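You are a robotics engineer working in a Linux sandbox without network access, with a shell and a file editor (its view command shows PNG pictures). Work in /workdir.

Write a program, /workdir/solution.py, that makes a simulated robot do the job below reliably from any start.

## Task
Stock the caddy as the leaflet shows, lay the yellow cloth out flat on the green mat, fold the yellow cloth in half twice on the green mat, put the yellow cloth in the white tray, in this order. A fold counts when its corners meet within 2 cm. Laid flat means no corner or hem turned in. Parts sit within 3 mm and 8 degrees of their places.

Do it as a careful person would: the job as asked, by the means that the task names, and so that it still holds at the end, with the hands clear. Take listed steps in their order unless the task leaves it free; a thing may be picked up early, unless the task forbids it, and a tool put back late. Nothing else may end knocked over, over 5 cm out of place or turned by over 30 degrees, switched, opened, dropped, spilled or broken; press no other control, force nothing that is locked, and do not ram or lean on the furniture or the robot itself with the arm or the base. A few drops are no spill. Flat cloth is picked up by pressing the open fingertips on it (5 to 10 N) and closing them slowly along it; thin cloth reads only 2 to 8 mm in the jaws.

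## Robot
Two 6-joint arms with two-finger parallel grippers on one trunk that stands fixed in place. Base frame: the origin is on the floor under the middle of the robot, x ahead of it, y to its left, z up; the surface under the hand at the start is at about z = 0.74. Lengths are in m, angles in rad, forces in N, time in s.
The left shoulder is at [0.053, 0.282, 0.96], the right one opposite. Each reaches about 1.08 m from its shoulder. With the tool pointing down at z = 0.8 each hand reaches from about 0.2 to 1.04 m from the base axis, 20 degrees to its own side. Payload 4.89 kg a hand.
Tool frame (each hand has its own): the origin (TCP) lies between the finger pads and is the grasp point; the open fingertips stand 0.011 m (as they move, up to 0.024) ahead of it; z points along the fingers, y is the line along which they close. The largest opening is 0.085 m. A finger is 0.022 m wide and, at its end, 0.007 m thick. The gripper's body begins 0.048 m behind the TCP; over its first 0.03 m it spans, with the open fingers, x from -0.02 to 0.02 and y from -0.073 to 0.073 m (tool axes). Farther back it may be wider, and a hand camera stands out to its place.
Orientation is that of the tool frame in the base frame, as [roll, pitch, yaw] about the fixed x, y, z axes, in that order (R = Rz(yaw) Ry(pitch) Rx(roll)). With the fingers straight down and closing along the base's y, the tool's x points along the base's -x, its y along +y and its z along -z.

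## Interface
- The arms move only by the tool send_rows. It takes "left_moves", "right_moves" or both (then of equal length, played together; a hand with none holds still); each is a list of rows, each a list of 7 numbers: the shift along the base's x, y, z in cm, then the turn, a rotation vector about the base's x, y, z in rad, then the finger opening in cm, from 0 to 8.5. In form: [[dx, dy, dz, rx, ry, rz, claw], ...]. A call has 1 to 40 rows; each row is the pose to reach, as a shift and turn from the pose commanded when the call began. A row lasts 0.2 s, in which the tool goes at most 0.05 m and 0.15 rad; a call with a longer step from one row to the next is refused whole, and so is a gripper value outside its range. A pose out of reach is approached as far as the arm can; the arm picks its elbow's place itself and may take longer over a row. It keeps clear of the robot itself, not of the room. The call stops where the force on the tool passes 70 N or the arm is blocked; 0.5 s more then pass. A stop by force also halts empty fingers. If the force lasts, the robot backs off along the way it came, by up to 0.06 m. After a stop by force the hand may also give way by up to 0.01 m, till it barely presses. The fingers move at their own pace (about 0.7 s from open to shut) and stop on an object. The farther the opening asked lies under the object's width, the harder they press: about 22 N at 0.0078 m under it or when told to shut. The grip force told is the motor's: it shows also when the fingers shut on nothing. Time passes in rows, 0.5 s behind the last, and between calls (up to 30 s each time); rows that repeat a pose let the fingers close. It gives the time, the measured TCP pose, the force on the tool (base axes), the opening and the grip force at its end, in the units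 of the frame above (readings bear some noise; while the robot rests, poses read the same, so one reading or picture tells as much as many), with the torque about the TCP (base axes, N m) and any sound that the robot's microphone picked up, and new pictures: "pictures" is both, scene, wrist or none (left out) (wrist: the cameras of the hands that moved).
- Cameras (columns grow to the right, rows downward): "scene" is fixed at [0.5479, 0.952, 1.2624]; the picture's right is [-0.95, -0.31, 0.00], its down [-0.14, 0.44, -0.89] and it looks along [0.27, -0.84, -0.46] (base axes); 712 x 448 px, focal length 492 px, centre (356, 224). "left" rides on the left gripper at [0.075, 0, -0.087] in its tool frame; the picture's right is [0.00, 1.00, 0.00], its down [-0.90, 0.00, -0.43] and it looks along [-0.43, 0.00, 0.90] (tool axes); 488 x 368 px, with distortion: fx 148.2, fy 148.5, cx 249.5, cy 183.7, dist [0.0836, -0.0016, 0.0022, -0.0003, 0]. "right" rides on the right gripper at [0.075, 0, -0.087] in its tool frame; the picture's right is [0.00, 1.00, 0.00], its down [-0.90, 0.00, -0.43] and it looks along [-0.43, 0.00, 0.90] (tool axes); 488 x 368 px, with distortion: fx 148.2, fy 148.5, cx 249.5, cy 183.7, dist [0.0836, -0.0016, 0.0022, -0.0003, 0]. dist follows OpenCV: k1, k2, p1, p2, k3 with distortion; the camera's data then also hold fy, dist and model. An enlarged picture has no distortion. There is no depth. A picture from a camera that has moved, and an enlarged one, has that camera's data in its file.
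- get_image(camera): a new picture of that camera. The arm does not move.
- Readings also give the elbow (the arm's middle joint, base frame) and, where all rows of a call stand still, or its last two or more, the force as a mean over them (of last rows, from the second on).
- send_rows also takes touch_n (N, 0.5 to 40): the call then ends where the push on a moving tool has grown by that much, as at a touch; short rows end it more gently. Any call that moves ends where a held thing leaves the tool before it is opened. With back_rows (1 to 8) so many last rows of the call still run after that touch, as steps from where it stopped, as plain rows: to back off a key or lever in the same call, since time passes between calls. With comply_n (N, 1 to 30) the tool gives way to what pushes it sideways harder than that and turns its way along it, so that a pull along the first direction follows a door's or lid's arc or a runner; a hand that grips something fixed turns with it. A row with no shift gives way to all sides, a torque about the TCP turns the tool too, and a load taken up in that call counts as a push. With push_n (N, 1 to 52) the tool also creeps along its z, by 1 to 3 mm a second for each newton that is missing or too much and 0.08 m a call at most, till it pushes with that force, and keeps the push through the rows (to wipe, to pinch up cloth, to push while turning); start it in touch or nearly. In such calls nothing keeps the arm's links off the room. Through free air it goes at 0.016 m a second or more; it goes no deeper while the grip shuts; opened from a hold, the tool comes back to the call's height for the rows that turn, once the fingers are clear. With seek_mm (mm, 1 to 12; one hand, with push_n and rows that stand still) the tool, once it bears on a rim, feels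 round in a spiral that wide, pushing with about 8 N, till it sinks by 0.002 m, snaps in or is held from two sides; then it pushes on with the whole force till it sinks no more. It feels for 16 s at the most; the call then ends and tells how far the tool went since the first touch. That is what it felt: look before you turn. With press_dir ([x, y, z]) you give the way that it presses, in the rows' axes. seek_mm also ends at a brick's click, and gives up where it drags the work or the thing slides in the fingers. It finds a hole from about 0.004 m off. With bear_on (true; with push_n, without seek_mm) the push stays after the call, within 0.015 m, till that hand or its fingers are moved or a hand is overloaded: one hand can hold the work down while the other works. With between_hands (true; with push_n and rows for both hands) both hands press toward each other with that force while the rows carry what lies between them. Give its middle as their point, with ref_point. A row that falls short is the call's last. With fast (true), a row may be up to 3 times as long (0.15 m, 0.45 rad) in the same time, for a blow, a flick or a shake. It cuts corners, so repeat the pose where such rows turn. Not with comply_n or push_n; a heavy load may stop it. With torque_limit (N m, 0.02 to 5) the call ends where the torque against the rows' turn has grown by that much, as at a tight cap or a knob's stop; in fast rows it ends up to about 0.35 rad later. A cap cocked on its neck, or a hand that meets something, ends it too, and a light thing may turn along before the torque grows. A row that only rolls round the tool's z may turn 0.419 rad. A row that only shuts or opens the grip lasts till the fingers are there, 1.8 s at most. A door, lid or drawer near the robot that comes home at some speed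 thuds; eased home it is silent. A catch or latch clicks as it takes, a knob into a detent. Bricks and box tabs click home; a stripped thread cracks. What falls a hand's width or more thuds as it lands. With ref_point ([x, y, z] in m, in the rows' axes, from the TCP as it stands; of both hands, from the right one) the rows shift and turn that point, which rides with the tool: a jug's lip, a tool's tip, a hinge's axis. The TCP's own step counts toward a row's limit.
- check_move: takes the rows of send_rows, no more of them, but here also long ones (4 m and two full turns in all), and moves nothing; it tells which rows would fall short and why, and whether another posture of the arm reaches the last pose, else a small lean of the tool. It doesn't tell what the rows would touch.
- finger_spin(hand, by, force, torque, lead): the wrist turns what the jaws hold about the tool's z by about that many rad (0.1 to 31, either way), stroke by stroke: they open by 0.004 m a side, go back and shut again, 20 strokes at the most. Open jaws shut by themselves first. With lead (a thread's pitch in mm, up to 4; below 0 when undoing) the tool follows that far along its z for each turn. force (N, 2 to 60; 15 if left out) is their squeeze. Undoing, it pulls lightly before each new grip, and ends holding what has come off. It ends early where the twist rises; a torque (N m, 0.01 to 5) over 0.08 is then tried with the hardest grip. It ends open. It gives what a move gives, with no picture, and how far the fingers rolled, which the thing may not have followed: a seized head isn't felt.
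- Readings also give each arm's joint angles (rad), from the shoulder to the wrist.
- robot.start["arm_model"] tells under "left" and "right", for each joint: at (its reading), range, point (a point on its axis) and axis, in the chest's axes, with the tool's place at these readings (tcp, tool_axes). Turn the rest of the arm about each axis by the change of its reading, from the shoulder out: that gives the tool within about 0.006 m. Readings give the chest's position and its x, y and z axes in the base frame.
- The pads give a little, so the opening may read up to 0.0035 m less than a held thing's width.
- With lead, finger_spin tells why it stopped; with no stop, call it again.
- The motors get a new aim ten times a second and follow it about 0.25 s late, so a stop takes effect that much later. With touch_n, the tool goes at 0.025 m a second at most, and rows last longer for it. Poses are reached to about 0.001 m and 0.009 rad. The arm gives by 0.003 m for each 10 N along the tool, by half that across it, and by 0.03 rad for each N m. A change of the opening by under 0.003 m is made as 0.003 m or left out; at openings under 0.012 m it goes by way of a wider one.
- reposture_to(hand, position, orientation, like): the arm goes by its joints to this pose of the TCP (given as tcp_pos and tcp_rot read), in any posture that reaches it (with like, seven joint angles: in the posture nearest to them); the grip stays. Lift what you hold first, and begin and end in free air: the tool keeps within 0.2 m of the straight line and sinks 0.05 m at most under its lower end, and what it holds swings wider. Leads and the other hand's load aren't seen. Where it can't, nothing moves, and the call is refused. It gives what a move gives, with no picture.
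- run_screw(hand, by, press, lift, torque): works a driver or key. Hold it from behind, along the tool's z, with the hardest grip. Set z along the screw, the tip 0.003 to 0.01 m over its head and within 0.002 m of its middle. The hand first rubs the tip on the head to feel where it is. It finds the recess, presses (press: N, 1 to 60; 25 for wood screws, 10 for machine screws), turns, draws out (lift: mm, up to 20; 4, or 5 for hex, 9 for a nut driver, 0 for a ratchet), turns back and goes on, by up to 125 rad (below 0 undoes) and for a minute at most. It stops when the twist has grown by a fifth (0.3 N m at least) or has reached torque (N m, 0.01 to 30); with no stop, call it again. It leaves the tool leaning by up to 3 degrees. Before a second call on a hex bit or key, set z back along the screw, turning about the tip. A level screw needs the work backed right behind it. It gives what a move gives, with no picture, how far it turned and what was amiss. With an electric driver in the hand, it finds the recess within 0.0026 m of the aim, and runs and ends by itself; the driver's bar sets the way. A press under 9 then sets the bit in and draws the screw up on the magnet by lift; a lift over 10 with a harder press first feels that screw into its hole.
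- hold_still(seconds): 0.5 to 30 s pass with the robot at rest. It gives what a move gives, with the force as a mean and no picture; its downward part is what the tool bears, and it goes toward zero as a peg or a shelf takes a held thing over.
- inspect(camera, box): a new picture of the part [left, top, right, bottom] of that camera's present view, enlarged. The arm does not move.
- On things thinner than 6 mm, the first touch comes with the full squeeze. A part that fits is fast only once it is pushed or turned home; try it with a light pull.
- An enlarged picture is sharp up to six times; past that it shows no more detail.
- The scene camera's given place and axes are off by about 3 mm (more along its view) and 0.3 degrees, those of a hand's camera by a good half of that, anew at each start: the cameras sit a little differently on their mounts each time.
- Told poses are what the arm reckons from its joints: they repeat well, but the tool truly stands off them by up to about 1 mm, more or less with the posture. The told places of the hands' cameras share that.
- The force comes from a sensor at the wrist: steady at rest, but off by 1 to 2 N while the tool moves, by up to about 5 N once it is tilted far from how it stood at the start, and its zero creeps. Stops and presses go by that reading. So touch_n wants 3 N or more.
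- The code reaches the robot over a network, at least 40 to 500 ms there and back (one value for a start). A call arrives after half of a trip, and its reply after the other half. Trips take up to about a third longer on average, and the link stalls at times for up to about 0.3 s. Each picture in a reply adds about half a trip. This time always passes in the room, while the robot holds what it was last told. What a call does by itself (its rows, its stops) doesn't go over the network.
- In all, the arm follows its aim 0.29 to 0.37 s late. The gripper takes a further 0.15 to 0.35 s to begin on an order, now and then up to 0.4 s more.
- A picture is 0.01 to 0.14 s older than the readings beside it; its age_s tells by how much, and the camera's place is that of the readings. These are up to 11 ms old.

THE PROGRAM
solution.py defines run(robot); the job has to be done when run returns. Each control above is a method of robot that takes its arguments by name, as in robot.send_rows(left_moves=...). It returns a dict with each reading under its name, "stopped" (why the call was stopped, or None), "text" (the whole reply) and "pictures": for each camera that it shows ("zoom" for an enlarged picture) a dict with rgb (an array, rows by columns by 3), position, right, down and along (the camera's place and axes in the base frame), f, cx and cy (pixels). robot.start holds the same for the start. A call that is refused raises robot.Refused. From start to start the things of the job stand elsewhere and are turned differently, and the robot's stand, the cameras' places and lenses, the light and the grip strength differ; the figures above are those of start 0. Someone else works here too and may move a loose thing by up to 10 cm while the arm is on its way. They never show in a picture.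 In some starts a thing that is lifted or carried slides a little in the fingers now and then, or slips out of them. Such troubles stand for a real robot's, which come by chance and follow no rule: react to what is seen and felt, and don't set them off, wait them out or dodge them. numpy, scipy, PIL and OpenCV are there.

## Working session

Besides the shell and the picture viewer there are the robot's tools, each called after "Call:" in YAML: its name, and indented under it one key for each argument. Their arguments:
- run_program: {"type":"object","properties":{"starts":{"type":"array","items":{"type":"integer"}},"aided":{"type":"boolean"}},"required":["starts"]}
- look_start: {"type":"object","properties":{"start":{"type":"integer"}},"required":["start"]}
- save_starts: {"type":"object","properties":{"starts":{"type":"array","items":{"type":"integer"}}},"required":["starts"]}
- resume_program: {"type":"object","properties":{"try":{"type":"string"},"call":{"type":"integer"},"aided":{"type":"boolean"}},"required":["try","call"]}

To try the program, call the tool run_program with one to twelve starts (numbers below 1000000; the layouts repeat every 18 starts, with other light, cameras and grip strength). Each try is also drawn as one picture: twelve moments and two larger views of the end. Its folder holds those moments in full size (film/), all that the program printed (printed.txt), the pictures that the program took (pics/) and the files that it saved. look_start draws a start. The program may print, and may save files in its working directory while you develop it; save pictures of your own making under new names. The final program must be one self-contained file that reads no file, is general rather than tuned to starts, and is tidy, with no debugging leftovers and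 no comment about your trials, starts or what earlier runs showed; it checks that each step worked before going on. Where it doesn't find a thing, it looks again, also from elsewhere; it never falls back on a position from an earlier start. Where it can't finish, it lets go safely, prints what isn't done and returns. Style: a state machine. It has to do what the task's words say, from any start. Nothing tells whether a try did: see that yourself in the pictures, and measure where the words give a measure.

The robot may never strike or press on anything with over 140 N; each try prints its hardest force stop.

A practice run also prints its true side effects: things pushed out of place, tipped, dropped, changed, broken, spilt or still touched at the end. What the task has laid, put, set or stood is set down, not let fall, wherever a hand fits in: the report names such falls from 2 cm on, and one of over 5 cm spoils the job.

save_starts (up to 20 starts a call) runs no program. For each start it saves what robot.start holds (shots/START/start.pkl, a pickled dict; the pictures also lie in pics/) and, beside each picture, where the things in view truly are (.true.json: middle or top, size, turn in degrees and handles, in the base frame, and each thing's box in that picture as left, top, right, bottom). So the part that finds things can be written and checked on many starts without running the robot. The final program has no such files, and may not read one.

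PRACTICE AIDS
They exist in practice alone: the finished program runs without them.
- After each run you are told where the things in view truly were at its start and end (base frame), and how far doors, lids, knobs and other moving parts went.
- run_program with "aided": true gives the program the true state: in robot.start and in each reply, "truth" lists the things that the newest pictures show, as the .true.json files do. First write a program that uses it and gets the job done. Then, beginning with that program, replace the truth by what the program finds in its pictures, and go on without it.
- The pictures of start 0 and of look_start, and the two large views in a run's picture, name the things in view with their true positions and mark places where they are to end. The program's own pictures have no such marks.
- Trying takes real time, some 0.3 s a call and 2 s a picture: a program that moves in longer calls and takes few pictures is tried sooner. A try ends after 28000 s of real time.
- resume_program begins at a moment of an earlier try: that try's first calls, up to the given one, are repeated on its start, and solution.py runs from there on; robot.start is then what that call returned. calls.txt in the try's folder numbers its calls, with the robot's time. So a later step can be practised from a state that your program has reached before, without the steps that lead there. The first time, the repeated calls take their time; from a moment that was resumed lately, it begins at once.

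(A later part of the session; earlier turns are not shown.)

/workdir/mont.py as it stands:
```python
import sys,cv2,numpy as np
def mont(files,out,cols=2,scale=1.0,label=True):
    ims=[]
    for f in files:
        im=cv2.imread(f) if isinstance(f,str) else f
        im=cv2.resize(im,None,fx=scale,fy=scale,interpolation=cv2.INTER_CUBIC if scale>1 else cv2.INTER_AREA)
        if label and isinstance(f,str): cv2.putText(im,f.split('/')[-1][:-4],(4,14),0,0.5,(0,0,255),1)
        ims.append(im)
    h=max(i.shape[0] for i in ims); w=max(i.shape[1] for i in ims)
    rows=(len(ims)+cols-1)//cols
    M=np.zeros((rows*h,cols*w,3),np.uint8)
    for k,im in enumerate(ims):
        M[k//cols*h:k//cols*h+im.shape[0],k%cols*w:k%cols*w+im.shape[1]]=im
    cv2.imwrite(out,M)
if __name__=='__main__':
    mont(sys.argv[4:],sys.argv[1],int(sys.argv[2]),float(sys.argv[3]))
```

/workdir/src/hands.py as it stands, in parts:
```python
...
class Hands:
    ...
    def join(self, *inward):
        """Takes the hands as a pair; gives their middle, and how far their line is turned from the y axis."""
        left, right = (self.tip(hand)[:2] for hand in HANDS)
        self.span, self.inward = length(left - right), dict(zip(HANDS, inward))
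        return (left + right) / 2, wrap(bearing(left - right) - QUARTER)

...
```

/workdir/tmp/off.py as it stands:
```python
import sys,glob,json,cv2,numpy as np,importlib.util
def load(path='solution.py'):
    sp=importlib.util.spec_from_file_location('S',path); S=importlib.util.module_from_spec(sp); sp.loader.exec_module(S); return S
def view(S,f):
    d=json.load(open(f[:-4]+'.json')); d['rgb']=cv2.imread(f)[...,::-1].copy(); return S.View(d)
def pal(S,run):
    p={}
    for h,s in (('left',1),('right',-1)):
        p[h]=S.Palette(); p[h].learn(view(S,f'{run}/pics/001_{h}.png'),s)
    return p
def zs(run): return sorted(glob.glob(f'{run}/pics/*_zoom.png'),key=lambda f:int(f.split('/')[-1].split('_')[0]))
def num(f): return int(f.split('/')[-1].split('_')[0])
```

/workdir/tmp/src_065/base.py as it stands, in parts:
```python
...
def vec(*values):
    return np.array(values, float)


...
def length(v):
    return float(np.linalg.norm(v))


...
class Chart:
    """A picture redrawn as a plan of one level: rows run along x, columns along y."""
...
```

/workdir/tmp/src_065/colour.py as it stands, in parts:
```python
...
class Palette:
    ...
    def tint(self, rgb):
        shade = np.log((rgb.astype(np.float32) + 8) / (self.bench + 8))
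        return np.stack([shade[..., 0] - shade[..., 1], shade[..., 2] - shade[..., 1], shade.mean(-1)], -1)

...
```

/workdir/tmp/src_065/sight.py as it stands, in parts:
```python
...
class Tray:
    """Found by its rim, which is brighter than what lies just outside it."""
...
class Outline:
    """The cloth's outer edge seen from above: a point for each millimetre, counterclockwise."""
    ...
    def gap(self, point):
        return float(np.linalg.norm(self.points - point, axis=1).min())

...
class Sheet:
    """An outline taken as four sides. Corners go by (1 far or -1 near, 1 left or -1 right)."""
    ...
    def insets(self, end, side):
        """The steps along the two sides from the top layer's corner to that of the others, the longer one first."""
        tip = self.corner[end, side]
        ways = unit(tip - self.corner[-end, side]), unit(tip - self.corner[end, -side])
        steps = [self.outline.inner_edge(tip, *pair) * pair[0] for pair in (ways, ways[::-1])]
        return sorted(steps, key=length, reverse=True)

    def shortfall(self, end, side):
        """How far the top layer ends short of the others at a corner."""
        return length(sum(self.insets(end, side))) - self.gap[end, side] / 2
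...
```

View /workdir/tmp/m.png

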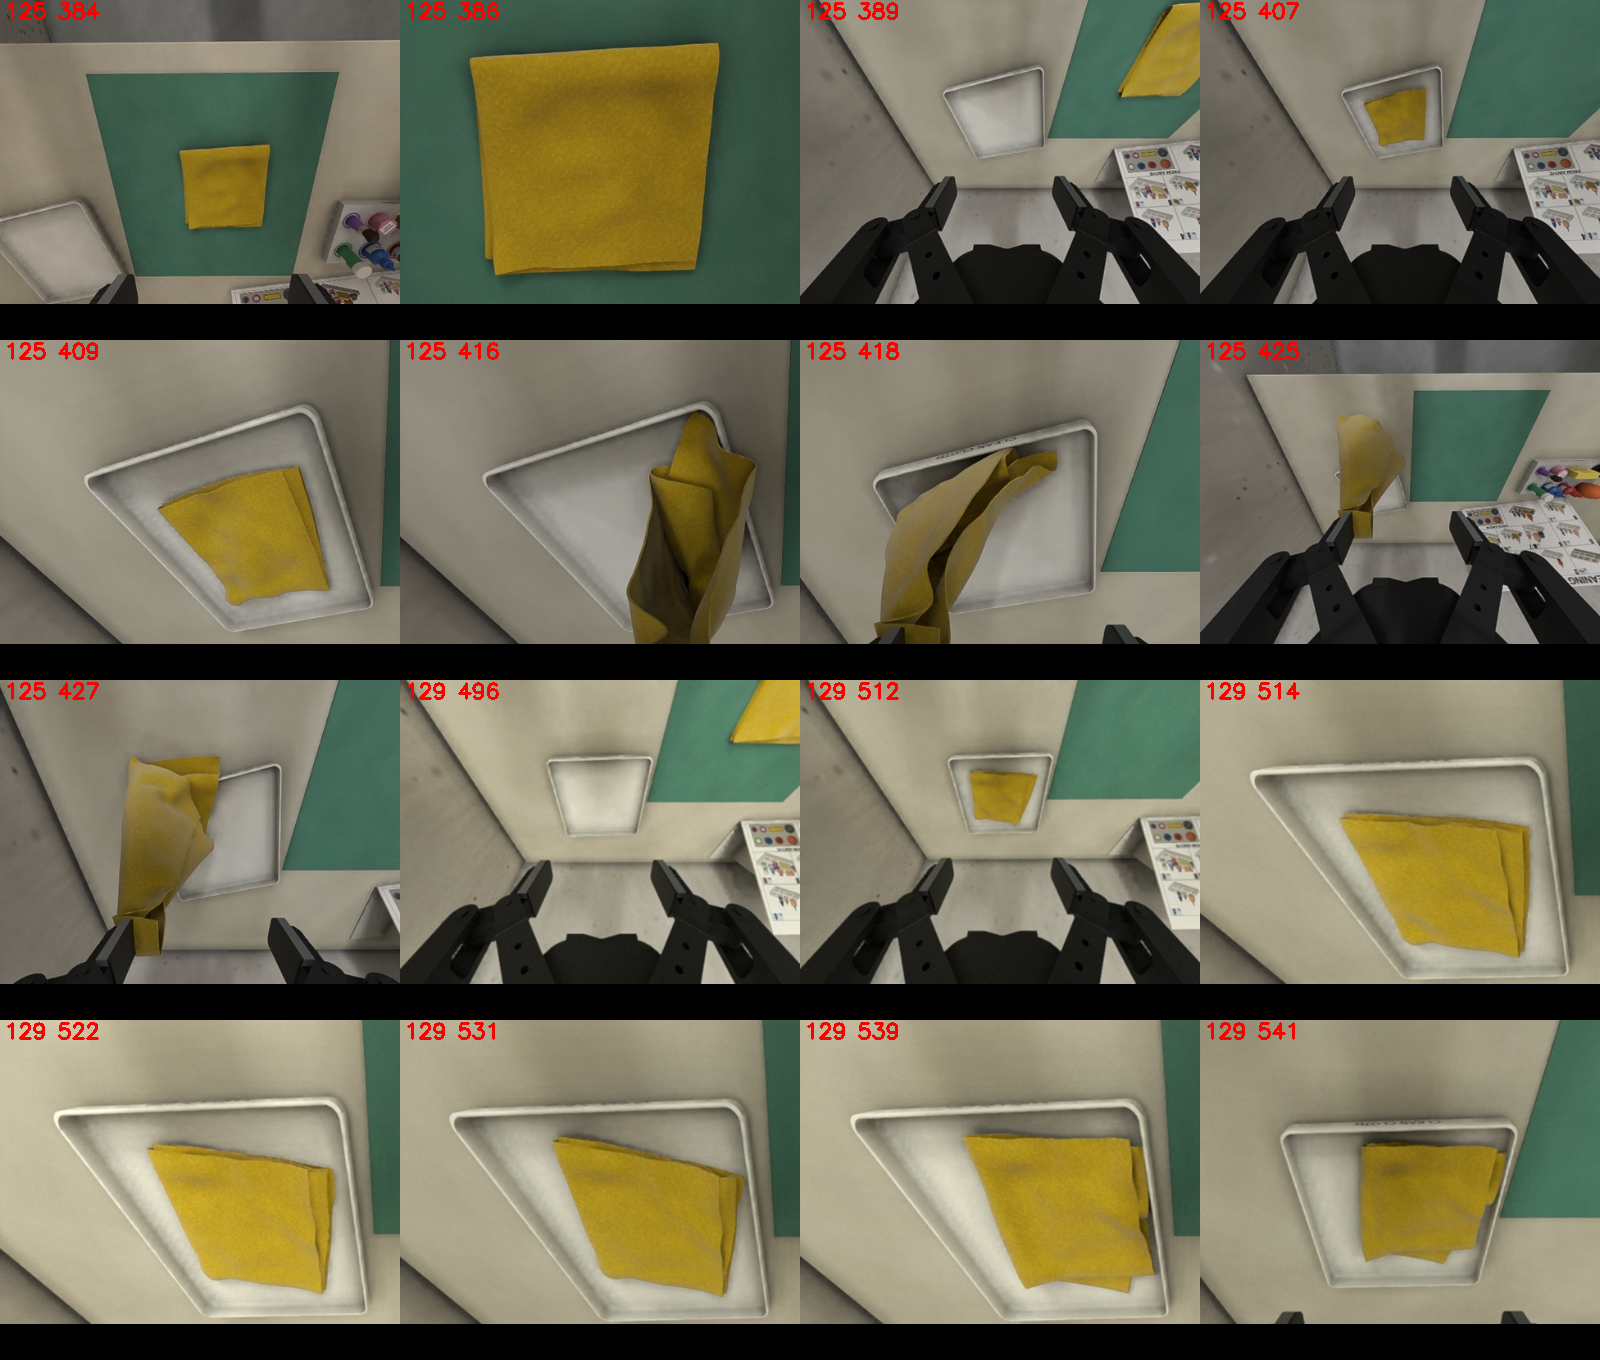

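```bash
cd /workdir && cat > tmp/an6.py <<'E'
import sys; sys.path.insert(0,'tmp'); sys.path.insert(0,'.')
from off import *
import mont, re
from multiprocessing import Pool
S=load()
TR={124:(0.998,-0.416,-94),125:(0.947,-0.345,-77),126:(0.998,-0.342,-72),127:(1.028,-0.332,-82),128:(1.024,-0.343,-55),129:(1.005,-0.379,-88),130:(1.015,-0.374,-79),131:(1.056,-0.381,-67),132:(1.027,-0.372,-73),133:(1.007,-0.346,-83),134:(0.958,-0.396,-89),135:(1.05,-0.309,-90)}
def one(s):
    run=f'runs/066_start{s}'; P=pal(S,run); mid=S.vec(*TR[s][:2]); yaw=np.radians(TR[s][2]+90); out=[]; ims=[]
    for f in zs(run):
        d=json.load(open(f[:-4]+'.json')); p=np.array(d['position'])
        if p[1]>-0.1 or p[0]<0.75 or p[2]>1.06: continue
        v=view(S,f)
        try:
            o=S.Outline(S.Chart(v,mid-0.14,mid+0.14,S.TRAY_Z+0.004),P['right']); sh=S.Sheet(o,yaw)
            out.append(f"{s} {num(f)} cam{p.round(2)} short {sh.shortfall(-1,1)*1e3:.1f} insets {[round(S.length(i)*1e3,1) for i in sh.insets(-1,1)]} L{(sh.lengths*1e3).round()} rough {sh.rough*1e3:.1f} gaps {np.round(np.array([*sh.gap.values()])*1e3,1)}")
        except Exception as e: out.append(f'{s} {num(f)} cam{p.round(2)} {e}')
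    return '\n'.join(out)
with Pool(6) as p: print('\n'.join(p.map(one,TR)))
E
timeout 100 python3 tmp/an6.py; python3 - <<'E'
import sys; sys.path.insert(0,'tmp')
import cv2, mont, glob
def pics(s,names):
    out=[]
    for n in names:
        im=cv2.imread(f'runs/066_start{s}/pics/{n}_zoom.png'); im=cv2.resize(im,(400,int(400*im.shape[0]/im.shape[1]))); im=cv2.copyMakeBorder(im,0,max(0,310-im.shape[0]),0,0,0)[:310]
        cv2.putText(im,f'{s} {n}',(4,18),0,0.7,(0,0,255),2); out.append(im)
    return out
def names(s): return sorted(f.split('/')[-1][:3] for f in glob.glob(f'runs/066_start{s}/pics/*_zoom.png'))
mont.mont(pics(126,['400','403','406','408','424','426','428','434','436']+names(126)[-3:]),'tmp/m.png',4,1.0)
E
```

```text
124 430 cam[ 0.86 -0.27  1.01] short 7.1 insets [7.4, 4.7] L[142. 146. 149. 147.] rough 1.9 gaps [1.9 0.3 4.1 3.6]
124 433 cam[ 0.8  -0.41  1.03] short 1.6 insets [3.5, 0.0] L[134. 146. 150. 146.] rough 1.8 gaps [2.2 1.3 3.9 3.2]
125 409 cam[ 0.79 -0.22  1.01] short 15.9 insets [19.8, 0.0] L[131. 146. 157. 139.] rough 2.0 gaps [5.1 0.3 7.9 5.5]
125 416 cam[ 0.79 -0.22  1.01] short -0.5 insets [0.0, 0.0] L[119. 215.  86. 309.] rough 10.8 gaps [ 2.9  4.7  1.  23.3]

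127 420 cam[ 0.88 -0.19  1.01] short 16.1 insets [14.4, 9.2] L[145. 154. 156. 144.] rough 1.5 gaps [2.3 4.5 3.7 3.5]
127 427 cam[ 0.88 -0.19  1.01] short 11.2 insets [12.4, 2.5] L[143. 155. 154. 143.] rough 3.1 gaps [1.2 4.3 3.4 3.8]
127 429 cam[ 0.83 -0.33  1.03] short 6.6 insets [7.9, 3.5] L[141. 155. 149. 142.] rough 3.4 gaps [0.5 0.6 4.7 1.8]
128 564 cam[ 0.83 -0.29  1.01] short 8.9 insets [10.1, 4.5] L[143. 145. 154. 143.] rough 0.8 gaps [1.5 0.5 5.  4.6]
128 566 cam[ 0.82 -0.34  1.03] short 8.2 insets [9.1, 5.0] L[142. 144. 152. 144.] rough 0.7 gaps [1.8 0.2 5.  4.8]
129 514 cam[ 0.87 -0.24  1.01] short 30.7 insets [31.8, 7.2] L[142. 158. 167. 136.] rough 1.2 gaps [0.6 5.7 6.4 5. ]
129 522 cam[ 0.87 -0.24  1.01] short 25.2 insets [26.3, 5.4] L[143. 149. 163. 141.] rough 0.8 gaps [0.4 3.5 4.5 7.4]
129 531 cam[ 0.87 -0.24  1.01] short 23.8 insets [23.5, 6.6] L[143. 146. 158. 143.] rough 0.8 gaps [1.3 3.2 1.9 7.8]
129 539 cam[ 0.87 -0.24  1.01] short 10.5 insets [13.4, 0.0] L[161. 158. 147. 151.] rough 5.3 gaps [ 1.7 21.3  5.9  2.3]
129 541 cam[ 0.81 -0.38  1.03] short 11.8 insets [17.0, 0.0] L[142. 156. 155. 152.] rough 6.1 gaps [ 3.4 19.5 10.3  4.9]
130 417 cam[ 0.86 -0.25  1.01] short 17.5 insets [19.8, 2.5] L[147. 148. 160. 142.] rough 1.4 gaps [1.9 2.  5.4 5.1]
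130 424 cam[ 0.86 -0.25  1.01] short 3.2 insets [4.0, 0.0] L[157. 150. 153. 146.] rough 1.8 gaps [0.  4.6 1.5 3.1]
130 426 cam[ 0.82 -0.38  1.03] short -1.1 insets [0.0, 0.0] L[151. 149. 148. 147.] rough 1.9 gaps [0.7 2.9 2.3 3.6]
131 431 cam[ 0.88 -0.29  1.01] short 14.1 insets [15.6, 0.0] L[146. 153. 159. 128.] rough 5.6 gaps [2.9 6.3 3.  9. ]
131 438 cam[ 0.88 -0.29  1.01] short 12.8 insets [14.6, 0.0] L[148. 152. 157. 128.] rough 5.9 gaps [1.7 6.3 3.7 8.3]
131 440 cam[ 0.86 -0.38  1.03] short 11.3 insets [13.6, 0.6] L[142. 147. 152. 138.] rough 2.8 gaps [3.7 0.9 4.6 7.7]
132 208 cam[ 0.78 -0.15  0.98] the cloth doesn't show
132 475 cam[ 0.86 -0.26  1.01] short 11.6 insets [12.9, 0.8] L[153. 146. 161. 144.] rough 1.5 gaps [1.4 1.1 2.7 5.2]
132 477 cam[ 0.83 -0.37  1.03] short 11.4 insets [12.6, 3.7] L[147. 147. 156. 144.] rough 1.5 gaps [1.2 0.5 3.9 6. ]
133 426 cam[ 0.86 -0.2   1.01] short 10.5 insets [12.4, 0.0] L[153. 148. 155. 142.] rough 2.1 gaps [1.8 2.  3.8 2.7]
133 428 cam[ 0.81 -0.34  1.03] short 10.1 insets [11.6, 2.5] L[146. 147. 153. 142.] rough 2.2 gaps [0.3 1.3 3.9 1.7]
134 596 cam[ 0.82 -0.26  1.01] short 12.9 insets [13.9, 3.0] L[146. 145. 159. 143.] rough 1.2 gaps [3.  1.2 3.1 8. ]
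134 598 cam[ 0.76 -0.4   1.03] short 10.4 insets [11.6, 4.0] L[142. 144. 151. 143.] rough 1.5 gaps [3.4 0.5 4.2 6.6]
135 763 cam[ 0.91 -0.17  1.  ] short 14.4 insets [15.1, 5.9] L[146. 156. 162. 124.] rough 5.8 gaps [0.4 5.2 4.7 6.4]
135 770 cam[ 0.91 -0.17  1.  ] short 17.7 insets [15.6, 11.0] L[147. 156. 160. 123.] rough 6.0 gaps [0.5 5.8 4.4 6.6]
135 777 cam[ 0.91 -0.17  1.  ] short 17.5 insets [16.3, 11.0] L[144. 147. 160. 138.] rough 1.8 gaps [1.  0.3 6.3 5.8]
135 783 cam[ 0.91 -0.17  1.  ] short 14.7 insets [14.6, 9.3] L[147. 156. 160. 123.] rough 6.0 gaps [0.3 5.  6.8 6.3]
135 785 cam[ 0.85 -0.31  1.03] short 12.9 insets [12.1, 8.3] L[139. 147. 154. 139.] rough 1.4 gaps [1.6 1.6 4.9 2.6]
```

View /workdir/tmp/m.png

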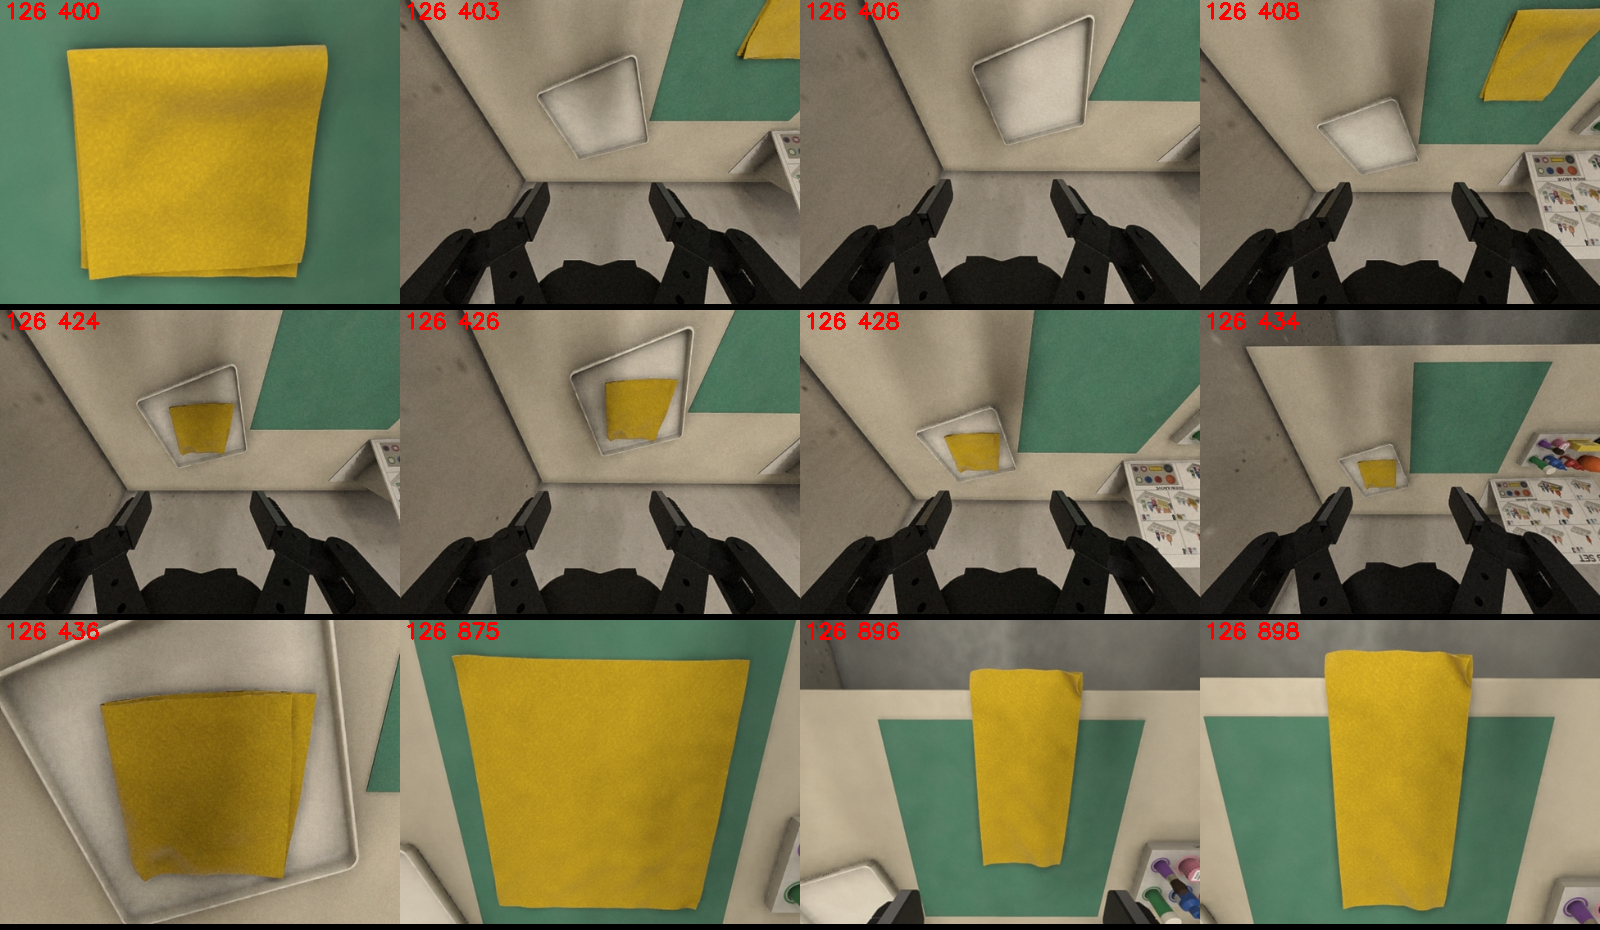

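```bash
cd /workdir && sed -n '/^class Tray/,/^class /p' src/sight.py | head -60; sed -n '/^class Chart/,/^class /p' solution.py | head -30; cat src/colour.py; cat > tmp/an7.py <<'E'
import sys; sys.path.insert(0,'tmp'); sys.path.insert(0,'.')
from off import *
from multiprocessing import Pool
S=load(sys.argv[1] if len(sys.argv)>1 else 'solution.py')
TR={124:(0.998,-0.416,-94),125:(0.947,-0.345,-77),126:(0.998,-0.34,-71),127:(1.028,-0.332,-82),128:(1.024,-0.343,-55),129:(1.005,-0.379,-88),130:(1.015,-0.374,-79),131:(1.056,-0.381,-67),132:(1.027,-0.372,-73),133:(1.007,-0.346,-83),134:(0.958,-0.396,-89),135:(1.05,-0.309,-90)}
def one(s):
    run=f'runs/066_start{s}'; P=pal(S,run); mid=S.vec(*TR[s][:2]); out=[]
    for f in zs(run):
        d=json.load(open(f[:-4]+'.json')); p=np.array(d['position'])
        if p[1]>-0.2 or p[0]<0.65 or not 1.06<p[2]<1.13 or d['f']>330: continue
        v=view(S,f); g=p[:2]+(0.2,0)
        t=S.Tray(v,P['right'],g-0.25,g+0.25)
        out.append(f"{s} {num(f)} cam{p.round(2)} f{d['f']:.0f} score {t.score:.2f} err {((t.middle-mid)*1e3).round()} yaw {np.degrees(t.yaw)-90-TR[s][2]:.1f}")
    return '\n'.join(out)
with Pool(6) as p: print('\n'.join(p.map(one,TR)))
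E
timeout 100 python3 tmp/an7.py
```

```text
class Tray:
    """Found by its rim, which is brighter than what lies just outside it."""

    def __init__(self, view, palette, low, high):
        chart = Chart(view, low, high, RIM_Z, 0.0015)
        tint = palette.tint(chart.rgb)
        light = tint[..., 2] + tint[..., 1].clip(-0.1, 0.1)
        seen = view.sample(chart.points, view.clear) > 0.99
        size = light.shape[::-1]
        rim, gap, run = round((TRAY_HALF - 0.0025) / chart.cell), 4, round(1.7 * TRAY_HALF / chart.cell)
        self.score = 0
        for yaw in np.arange(-QUARTER / 2, QUARTER / 2, 0.02):
            warp = cv2.getRotationMatrix2D((size[0] / 2, size[1] / 2), -math.degrees(yaw), 1)
            level, valid = (cv2.warpAffine(np.float32(layer), warp, size) for layer in (light, seen))
            sides = []
            for axis, way in ((0, 1), (0, -1), (1, 1), (1, -1)):
                step = np.clip(level - np.roll(level, -way * gap, axis), -0.1, 0.12)
                step *= (valid > 0.99) & (np.roll(valid, -way * gap, axis) > 0.99)
                sides.append(np.roll(ndimage.uniform_filter1d(step, run, 1 - axis), -way * rim, axis))
            total = (np.mean(sides, 0) + np.min(sides, 0)) / 0.24
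            if total.max() > self.score:
                row, column = np.unravel_index(total.argmax(), total.shape)
                place = cv2.invertAffineTransform(warp) @ vec(column, row, 1)
                self.score, self.middle, self.yaw = float(total.max()), chart.low + place[::-1] * chart.cell, yaw

    def outside(self, points):
        """How far points lie outside its rim."""
        return np.abs((points - self.middle) @ turn(self.yaw * UP)[:2, :2]).max(-1) - TRAY_HALF


def fit_line(points):
    """The middle, the direction and the scatter of points that follow each other along a line."""
    middle = points.mean(0)
    direction = np.linalg.svd(points - middle, full_matrices=False)[2][0]
    direction *= np.sign(direction @ (points[-1] - points[0]))
    return middle, direction, float(np.std((points - middle) @ across(direction)))


def crossing(p, a, q, b):
    return p + a * ((q - p) @ across(b)) / (a @ across(b))


class Outline:
class Chart:
    """A picture redrawn as a plan of one level: rows run along x, columns along y."""

    def __init__(self, view, low, high, z, cell=0.001):
        self.low, self.cell = vec(*low), cell
        self.points = plan_grid(low, high, z, cell)
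        self.rgb = view.sample(self.points)

    def outline(self, mask):
        """The outer edge of the largest patch of `mask`, as points of the base frame."""
        contours, _ = cv2.findContours(mask.astype(np.uint8), cv2.RETR_EXTERNAL, cv2.CHAIN_APPROX_NONE)
        if not contours:
            return None
        return self.low + max(contours, key=cv2.contourArea)[:, 0, ::-1] * self.cell


# ---------------------------------------------------------------- the robot

class Rig:


# ---------------------------------------------------------------- colours

class Palette:
    """Sorts a camera's pixels by their tint against the bare bench. Gloss may wash a tint out."""

    # log red/green, log blue/green, log brightness; palest part of the tint; spread of the hue, of the brightness
    TINTS = {
        "bench": (0.0, 0.01, -0.2, 1, 0.06, 0.35), "floor": (-0.08, 0.12, -0.7, 0.3, 0.07, 0.3),
        "white": (-0.05, 0.1, 0.27, 0.8, 0.05, 0.1), "black": (-0.01, 0.03, -1.8, 1, 0.13, 0.45),
        "mat": (-0.47, -0.06, -0.45, 0.6, 0.045, 0.35), "green": (-0.62, -0.36, -0.75, 0.38, 0.055, 0.45),
        "orange": (0.65, -0.6, -0.6, 0.5, 0.09, 0.5), "red": (0.92, -0.05, -0.85, 0.5, 0.07, 0.5),
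        "blue": (-0.52, 0.66, -0.75, 0.45, 0.09, 0.5), "yellow": (0.07, -0.82, -0.4, 0.4, 0.07, 0.5),
        "pink": (0.38, 0.18, -0.45, 0.6, 0.06, 0.4), "purple": (0.35, 0.68, -0.8, 0.4, 0.06, 0.45),
    }

    def __init__(self):
        self.bench = None

    def learn(self, view, side):
        """Takes the bench's colour from the front of it, on one side of the mat."""
        ys = sorted((0.23 * side, 0.55 * side))
        pixels = Chart(view, (0.66, ys[0]), (0.86, ys[1]), TABLE_Z, 0.003).rgb.reshape(-1, 3)
        pale = pixels.min(1) > np.maximum(0.5 * pixels.max(1), 45)
        self.bench = np.median(pixels[pale], 0).astype(np.float32)
        log('PALETTE', side, self.bench, pale.mean())  #dbg

    def tint(self, rgb):
        shade = np.log((rgb.astype(np.float32) + 8) / (self.bench + 8))
        return np.stack([shade[..., 0] - shade[..., 1], shade[..., 2] - shade[..., 1], shade.mean(-1)], -1)

    def shares(self, rgb):
        """For each colour, how likely each pixel is to be of it."""
        red, blue, light = cv2.split(self.tint(rgb))
        odds = {}
        for name, (r, b, level, palest, hue_spread, spread) in self.TINTS.items():
            part = np.clip((red * r + blue * b) / (r * r + b * b), palest, 1.1)
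            miss = ((red - part * r) ** 2 + (blue - part * b) ** 2) / hue_spread ** 2 + ((light - level) / spread) ** 2
            odds[name] = np.exp(-0.5 * miss)
        total = sum(odds.values()) + 1e-6
        return {name: value / total for name, value in odds.items()}
multiprocessing.pool.RemoteTraceback: 
"""
Traceback (most recent call last):
  File "/workdir/tmp/an7.py", line 12, in one
    t=S.Tray(v,P['right'],g-0.25,g+0.25)
  File "/workdir/solution.py", line 1055, in __init__
    seen = view.sample(chart.points, view.clear) > 0.99
                                     ^^^^^^^^^^
AttributeError: 'View' object has no attribute 'clear'
"""

The above exception was the direct cause of the following exception:

Traceback (most recent call last):
  File "/workdir/tmp/an7.py", line 15, in <module>
    with Pool(6) as p: print('\n'.join(p.map(one,TR)))
                                       ~~~~~^^^^^^^^
AttributeError: 'View' object has no attribute 'clear'
```

```bash
cd /workdir && sed -n '/    def zoom/,/^$/p' src/base.py; grep -n "clear" src/base.py src/colour.py | head; sed -n '/^class View/,/^class /p' src/base.py | head -50
```

```text
    def zoom(self, hand, points):
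        """An enlarged picture that holds the given points, with its pixels sorted by colour."""
        size = vec(*self.lens[hand].rgb.shape[1::-1])
        uv = np.clip(self.camera(hand).pixels(points).reshape(-1, 2), 0, size)
        half = size / 2 * np.clip((np.ptp(uv, axis=0) / size).max(), 1 / 6, 1)
        middle = np.clip((uv.min(0) + uv.max(0)) / 2, half, size - half)
        reply = self.robot.inspect(camera=hand, box=[int(round(v)) for v in (*(middle - half), *(middle + half))])
        self.calls += 1; self.truth = reply.get("truth"); tag = getattr(self, 'state', '')  #dbg
        pickle.dump(dict(pic=reply["pictures"]["zoom"], truth=self.truth, camera=hand, error=self.error[hand], last={k: v for k, v in self.last.items() if k not in ("pictures", "truth")}), open(f"z{self.calls:03d}_{tag}.pkl", "wb"))  #dbg
        log(f"  #{self.calls} zoom {hand} {tag}")  #dbg
        view = View(reply["pictures"]["zoom"]).shifted(self.error[hand])
        view.clear = np.ones(view.rgb.shape[:2], np.float32)
        for side in (1, -1):
            finger = finger_hull(self.width(hand)) * (1.15, side, 1)
            outline = view.pixels(self.pos(hand) + finger[finger[:, 2] > -0.06] @ self.rot(hand).T)
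            cv2.fillConvexPoly(view.clear, cv2.convexHull(np.int32(outline)), 0)
        view.clear = cv2.erode(view.clear, np.ones((7, 7)))
        view.shares = {name: share * view.clear for name, share in self.palette[hand].shares(view.rgb).items()}
        return view
def true_thing(rig, name):  #dbg
    return next((t for t in rig.truth or [] if t["name"] == name), None)  #dbg
src/base.py:325:        view.clear = np.ones(view.rgb.shape[:2], np.float32)
src/base.py:329:            cv2.fillConvexPoly(view.clear, cv2.convexHull(np.int32(outline)), 0)
src/base.py:330:        view.clear = cv2.erode(view.clear, np.ones((7, 7)))
src/base.py:331:        view.shares = {name: share * view.clear for name, share in self.palette[hand].shares(view.rgb).items()}
class View:
    """A picture with its camera's geometry."""

    def __init__(self, picture):
        self.rgb = picture.get("rgb")
        self.position = vec(*picture["position"])
        self.axes = np.array([picture["right"], picture["down"], picture["along"]], float)
        self.focal = vec(picture["f"], picture.get("fy", picture["f"]))
        self.centre = vec(picture["cx"], picture["cy"])
        self.dist = picture.get("dist")

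    def pixels(self, points):
        local = (np.asarray(points, float) - self.position) @ self.axes.T
        xy = local[..., :2] / np.maximum(local[..., 2:], 1e-3)
        if self.dist is not None:
            k1, k2, p1, p2 = self.dist[:4]
            xy = np.clip(xy, -3, 3)
            x, y = xy[..., 0], xy[..., 1]
            r2 = x * x + y * y
            gain = 1 + k1 * r2 + k2 * r2 * r2
            xy = np.stack([x * gain + 2 * p1 * x * y + p2 * (r2 + 2 * x * x),
                           y * gain + p1 * (r2 + 2 * y * y) + 2 * p2 * x * y], -1)
        return xy * self.focal + self.centre - 0.5

    def rays(self, pixels):
        xy = (np.asarray(pixels, float) + 0.5 - self.centre) / self.focal
        if self.dist is not None:
            xy = cv2.undistortPoints(xy.reshape(-1, 1, 2), np.eye(3), vec(*self.dist)).reshape(xy.shape)
        return np.concatenate([xy, np.ones_like(xy[..., :1])], -1) @ self.axes

    def on_level(self, pixels, z):
        rays = self.rays(pixels)
        return self.position + rays * ((z - self.position[2]) / np.minimum(rays[..., 2:], -1e-3))

    def sample(self, points, layer=None):
        """The picture, or a layer drawn from it, at a grid of points; zero where they lie outside it."""
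        uv = self.pixels(points).astype(np.float32)
        return cv2.remap(self.rgb if layer is None else layer, uv[..., 0], uv[..., 1], cv2.INTER_LINEAR)

    def shifted(self, error):
        """This view from a camera that is off by a shift and a turn, both in its own axes."""
        view = copy.copy(self)
        view.position, view.axes = self.position + error[:3] @ self.axes, turn(error[3:]).T @ self.axes
        return view


class Chart:
```

```bash
cd /workdir && sed -i 's/v=view(S,f); g=p\[:2\]+(0.2,0)/v=view(S,f); g=p[:2]+(0.2,0); v.clear=np.ones(v.rgb.shape[:2],np.float32); H,W=v.clear.shape; v.clear[int(.56*H):]=0/' tmp/an7.py && timeout 100 python3 tmp/an7.py
```

```text
124 188 cam[ 0.84 -0.4   1.08] f171 score 0.99 err [-1.  2.] yaw 0.3
124 412 cam[ 0.8  -0.41  1.08] f170 score 0.93 err [-1.  2.] yaw 0.3
124 428 cam[ 0.8  -0.41  1.08] f170 score 0.92 err [-1.  2.] yaw 0.3
125 215 cam[ 0.79 -0.35  1.08] f171 score 1.00 err [-2.  3.] yaw 0.4
125 389 cam[ 0.75 -0.34  1.08] f170 score 1.00 err [-3.  2.] yaw 0.4
125 407 cam[ 0.75 -0.34  1.08] f170 score 1.00 err [-2.  2.] yaw 0.4
125 427 cam[ 0.8  -0.38  1.09] f230 score 0.20 err [-93. 104.] yaw -13.3
125 469 cam[ 0.8  -0.37  1.09] f207 score 0.18 err [-14.  -0.] yaw 0.4
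126 188 cam[ 0.79 -0.35  1.08] f169 score 0.39 err [16. -1.] yaw 1.3
126 190 cam[ 0.84 -0.43  1.08] f169 score 0.46 err [12.  7.] yaw 0.2
126 192 cam[ 0.71 -0.27  1.08] f170 score 0.28 err [15.  3.] yaw 1.3
126 403 cam[ 0.81 -0.34  1.08] f171 score 0.30 err [11.  5.] yaw 1.3
126 406 cam[ 0.86 -0.42  1.08] f168 score 0.41 err [10.  7.] yaw 0.2
126 408 cam[ 0.73 -0.26  1.08] f171 score 0.39 err [14.  3.] yaw 1.3
126 424 cam[ 0.81 -0.34  1.08] f170 score 0.28 err [14. -4.] yaw -3.3
126 426 cam[ 0.86 -0.42  1.08] f170 score 0.27 err [9. 7.] yaw 2.5
126 428 cam[ 0.73 -0.26  1.08] f169 score 0.25 err [-178.  -55.] yaw -19.3
127 187 cam[ 0.84 -0.35  1.08] f171 score 0.50 err [34.  3.] yaw -0.3
127 390 cam[ 0.86 -0.33  1.08] f171 score 0.54 err [34.  3.] yaw -0.3
127 396 cam[ 0.86 -0.33  1.08] f170 score 0.39 err [ 0. -1.] yaw -0.3
127 398 cam[ 0.91 -0.41  1.08] f170 score 0.81 err [-2.  0.] yaw -0.3
127 416 cam[ 0.83 -0.33  1.08] f170 score 0.35 err [-2.  9.] yaw -1.4
127 418 cam[ 0.88 -0.41  1.08] f170 score 0.40 err [-1. -0.] yaw -1.4
128 188 cam[ 0.79 -0.35  1.08] f170 score 0.77 err [28. 22.] yaw 0.2
128 539 cam[ 0.85 -0.32  1.08] f170 score 0.90 err [28. 22.] yaw 0.2
128 546 cam[ 0.86 -0.32  1.08] f171 score 0.93 err [0. 1.] yaw 0.2
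128 562 cam[ 0.83 -0.34  1.08] f170 score 0.90 err [-0.  0.] yaw 0.2
129 189 cam[ 0.79 -0.4   1.08] f170 score 0.94 err [0. 0.] yaw -0.0
129 496 cam[ 0.81 -0.38  1.08] f171 score 0.93 err [0. 0.] yaw -0.0
129 512 cam[ 0.81 -0.38  1.08] f169 score 0.89 err [1. 0.] yaw -0.0
130 189 cam[ 0.79 -0.4   1.08] f171 score 0.97 err [-2. -2.] yaw 0.1
130 399 cam[ 0.81 -0.37  1.08] f170 score 0.95 err [-1. -2.] yaw 0.1
130 415 cam[ 0.82 -0.38  1.08] f168 score 0.95 err [-1. -2.] yaw 0.1
131 187 cam[ 0.84 -0.4   1.08] f170 score 0.87 err [32. 14.] yaw -0.4
131 406 cam[ 0.89 -0.37  1.08] f170 score 0.96 err [33. 14.] yaw -0.4
131 412 cam[ 0.89 -0.37  1.08] f171 score 0.92 err [-3.  0.] yaw 0.8
131 429 cam[ 0.85 -0.38  1.08] f170 score 0.78 err [-3.  0.] yaw -0.4
132 253 cam[ 0.84 -0.35  1.08] f170 score 1.00 err [-3.  2.] yaw -0.1
132 456 cam[ 0.82 -0.37  1.08] f172 score 1.00 err [-3.  2.] yaw -0.1
132 473 cam[ 0.82 -0.37  1.08] f171 score 0.97 err [-4.  0.] yaw -0.1
133 189 cam[ 0.84 -0.35  1.08] f169 score 0.98 err [-1.  4.] yaw -0.4
133 406 cam[ 0.81 -0.34  1.08] f169 score 0.99 err [0. 3.] yaw -0.4
133 424 cam[ 0.81 -0.34  1.08] f169 score 0.97 err [-1.  2.] yaw -0.4
134 189 cam[ 0.79 -0.4   1.08] f171 score 0.98 err [-1. -1.] yaw -0.2
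134 578 cam[ 0.76 -0.4   1.08] f170 score 0.92 err [-1. -1.] yaw -0.2
134 594 cam[ 0.76 -0.4   1.08] f168 score 0.96 err [-3. -1.] yaw -0.2
135 189 cam[ 0.84 -0.3   1.08] f169 score 0.90 err [7. 4.] yaw 2.0
135 745 cam[ 0.86 -0.31  1.08] f171 score 0.87 err [6. 4.] yaw 2.0
135 761 cam[ 0.86 -0.31  1.08] f171 score 0.78 err [-0.  1.] yaw -0.3
```

```bash
cd /workdir && cat > tmp/an8.py <<'E'
import sys; sys.path.insert(0,'tmp'); sys.path.insert(0,'.')
from off import *
import mont
S=load()
TR={126:(0.998,-0.34,-71),127:(1.028,-0.332,-82),124:(0.998,-0.416,-94)}
ims=[]
for s,n in ((126,403),(126,424),(127,416),(124,428)):
    run=f'runs/066_start{s}'; P=pal(S,run); mid=S.vec(*TR[s][:2]); v=view(S,f'{run}/pics/{n}_zoom.png')
    c=S.Chart(v,mid-0.19,mid+0.19,S.RIM_Z,0.001); t=P['right'].tint(c.rgb)
    g=lambda a,k: cv2.cvtColor(np.uint8(np.clip(128+k*(a-np.median(a)),0,255)),cv2.COLOR_GRAY2BGR)
    ims+=[c.rgb[...,::-1].copy(),g(t[...,2],400),g(t[...,1]-t[...,0],700)]
mont.mont(ims,'tmp/m.png',3,1.0)
E
python3 tmp/an8.py; grep -n "TRAY_HALF\b.*=\|RIM_Z.*=" src/base.py
```

```text
(no output)
```

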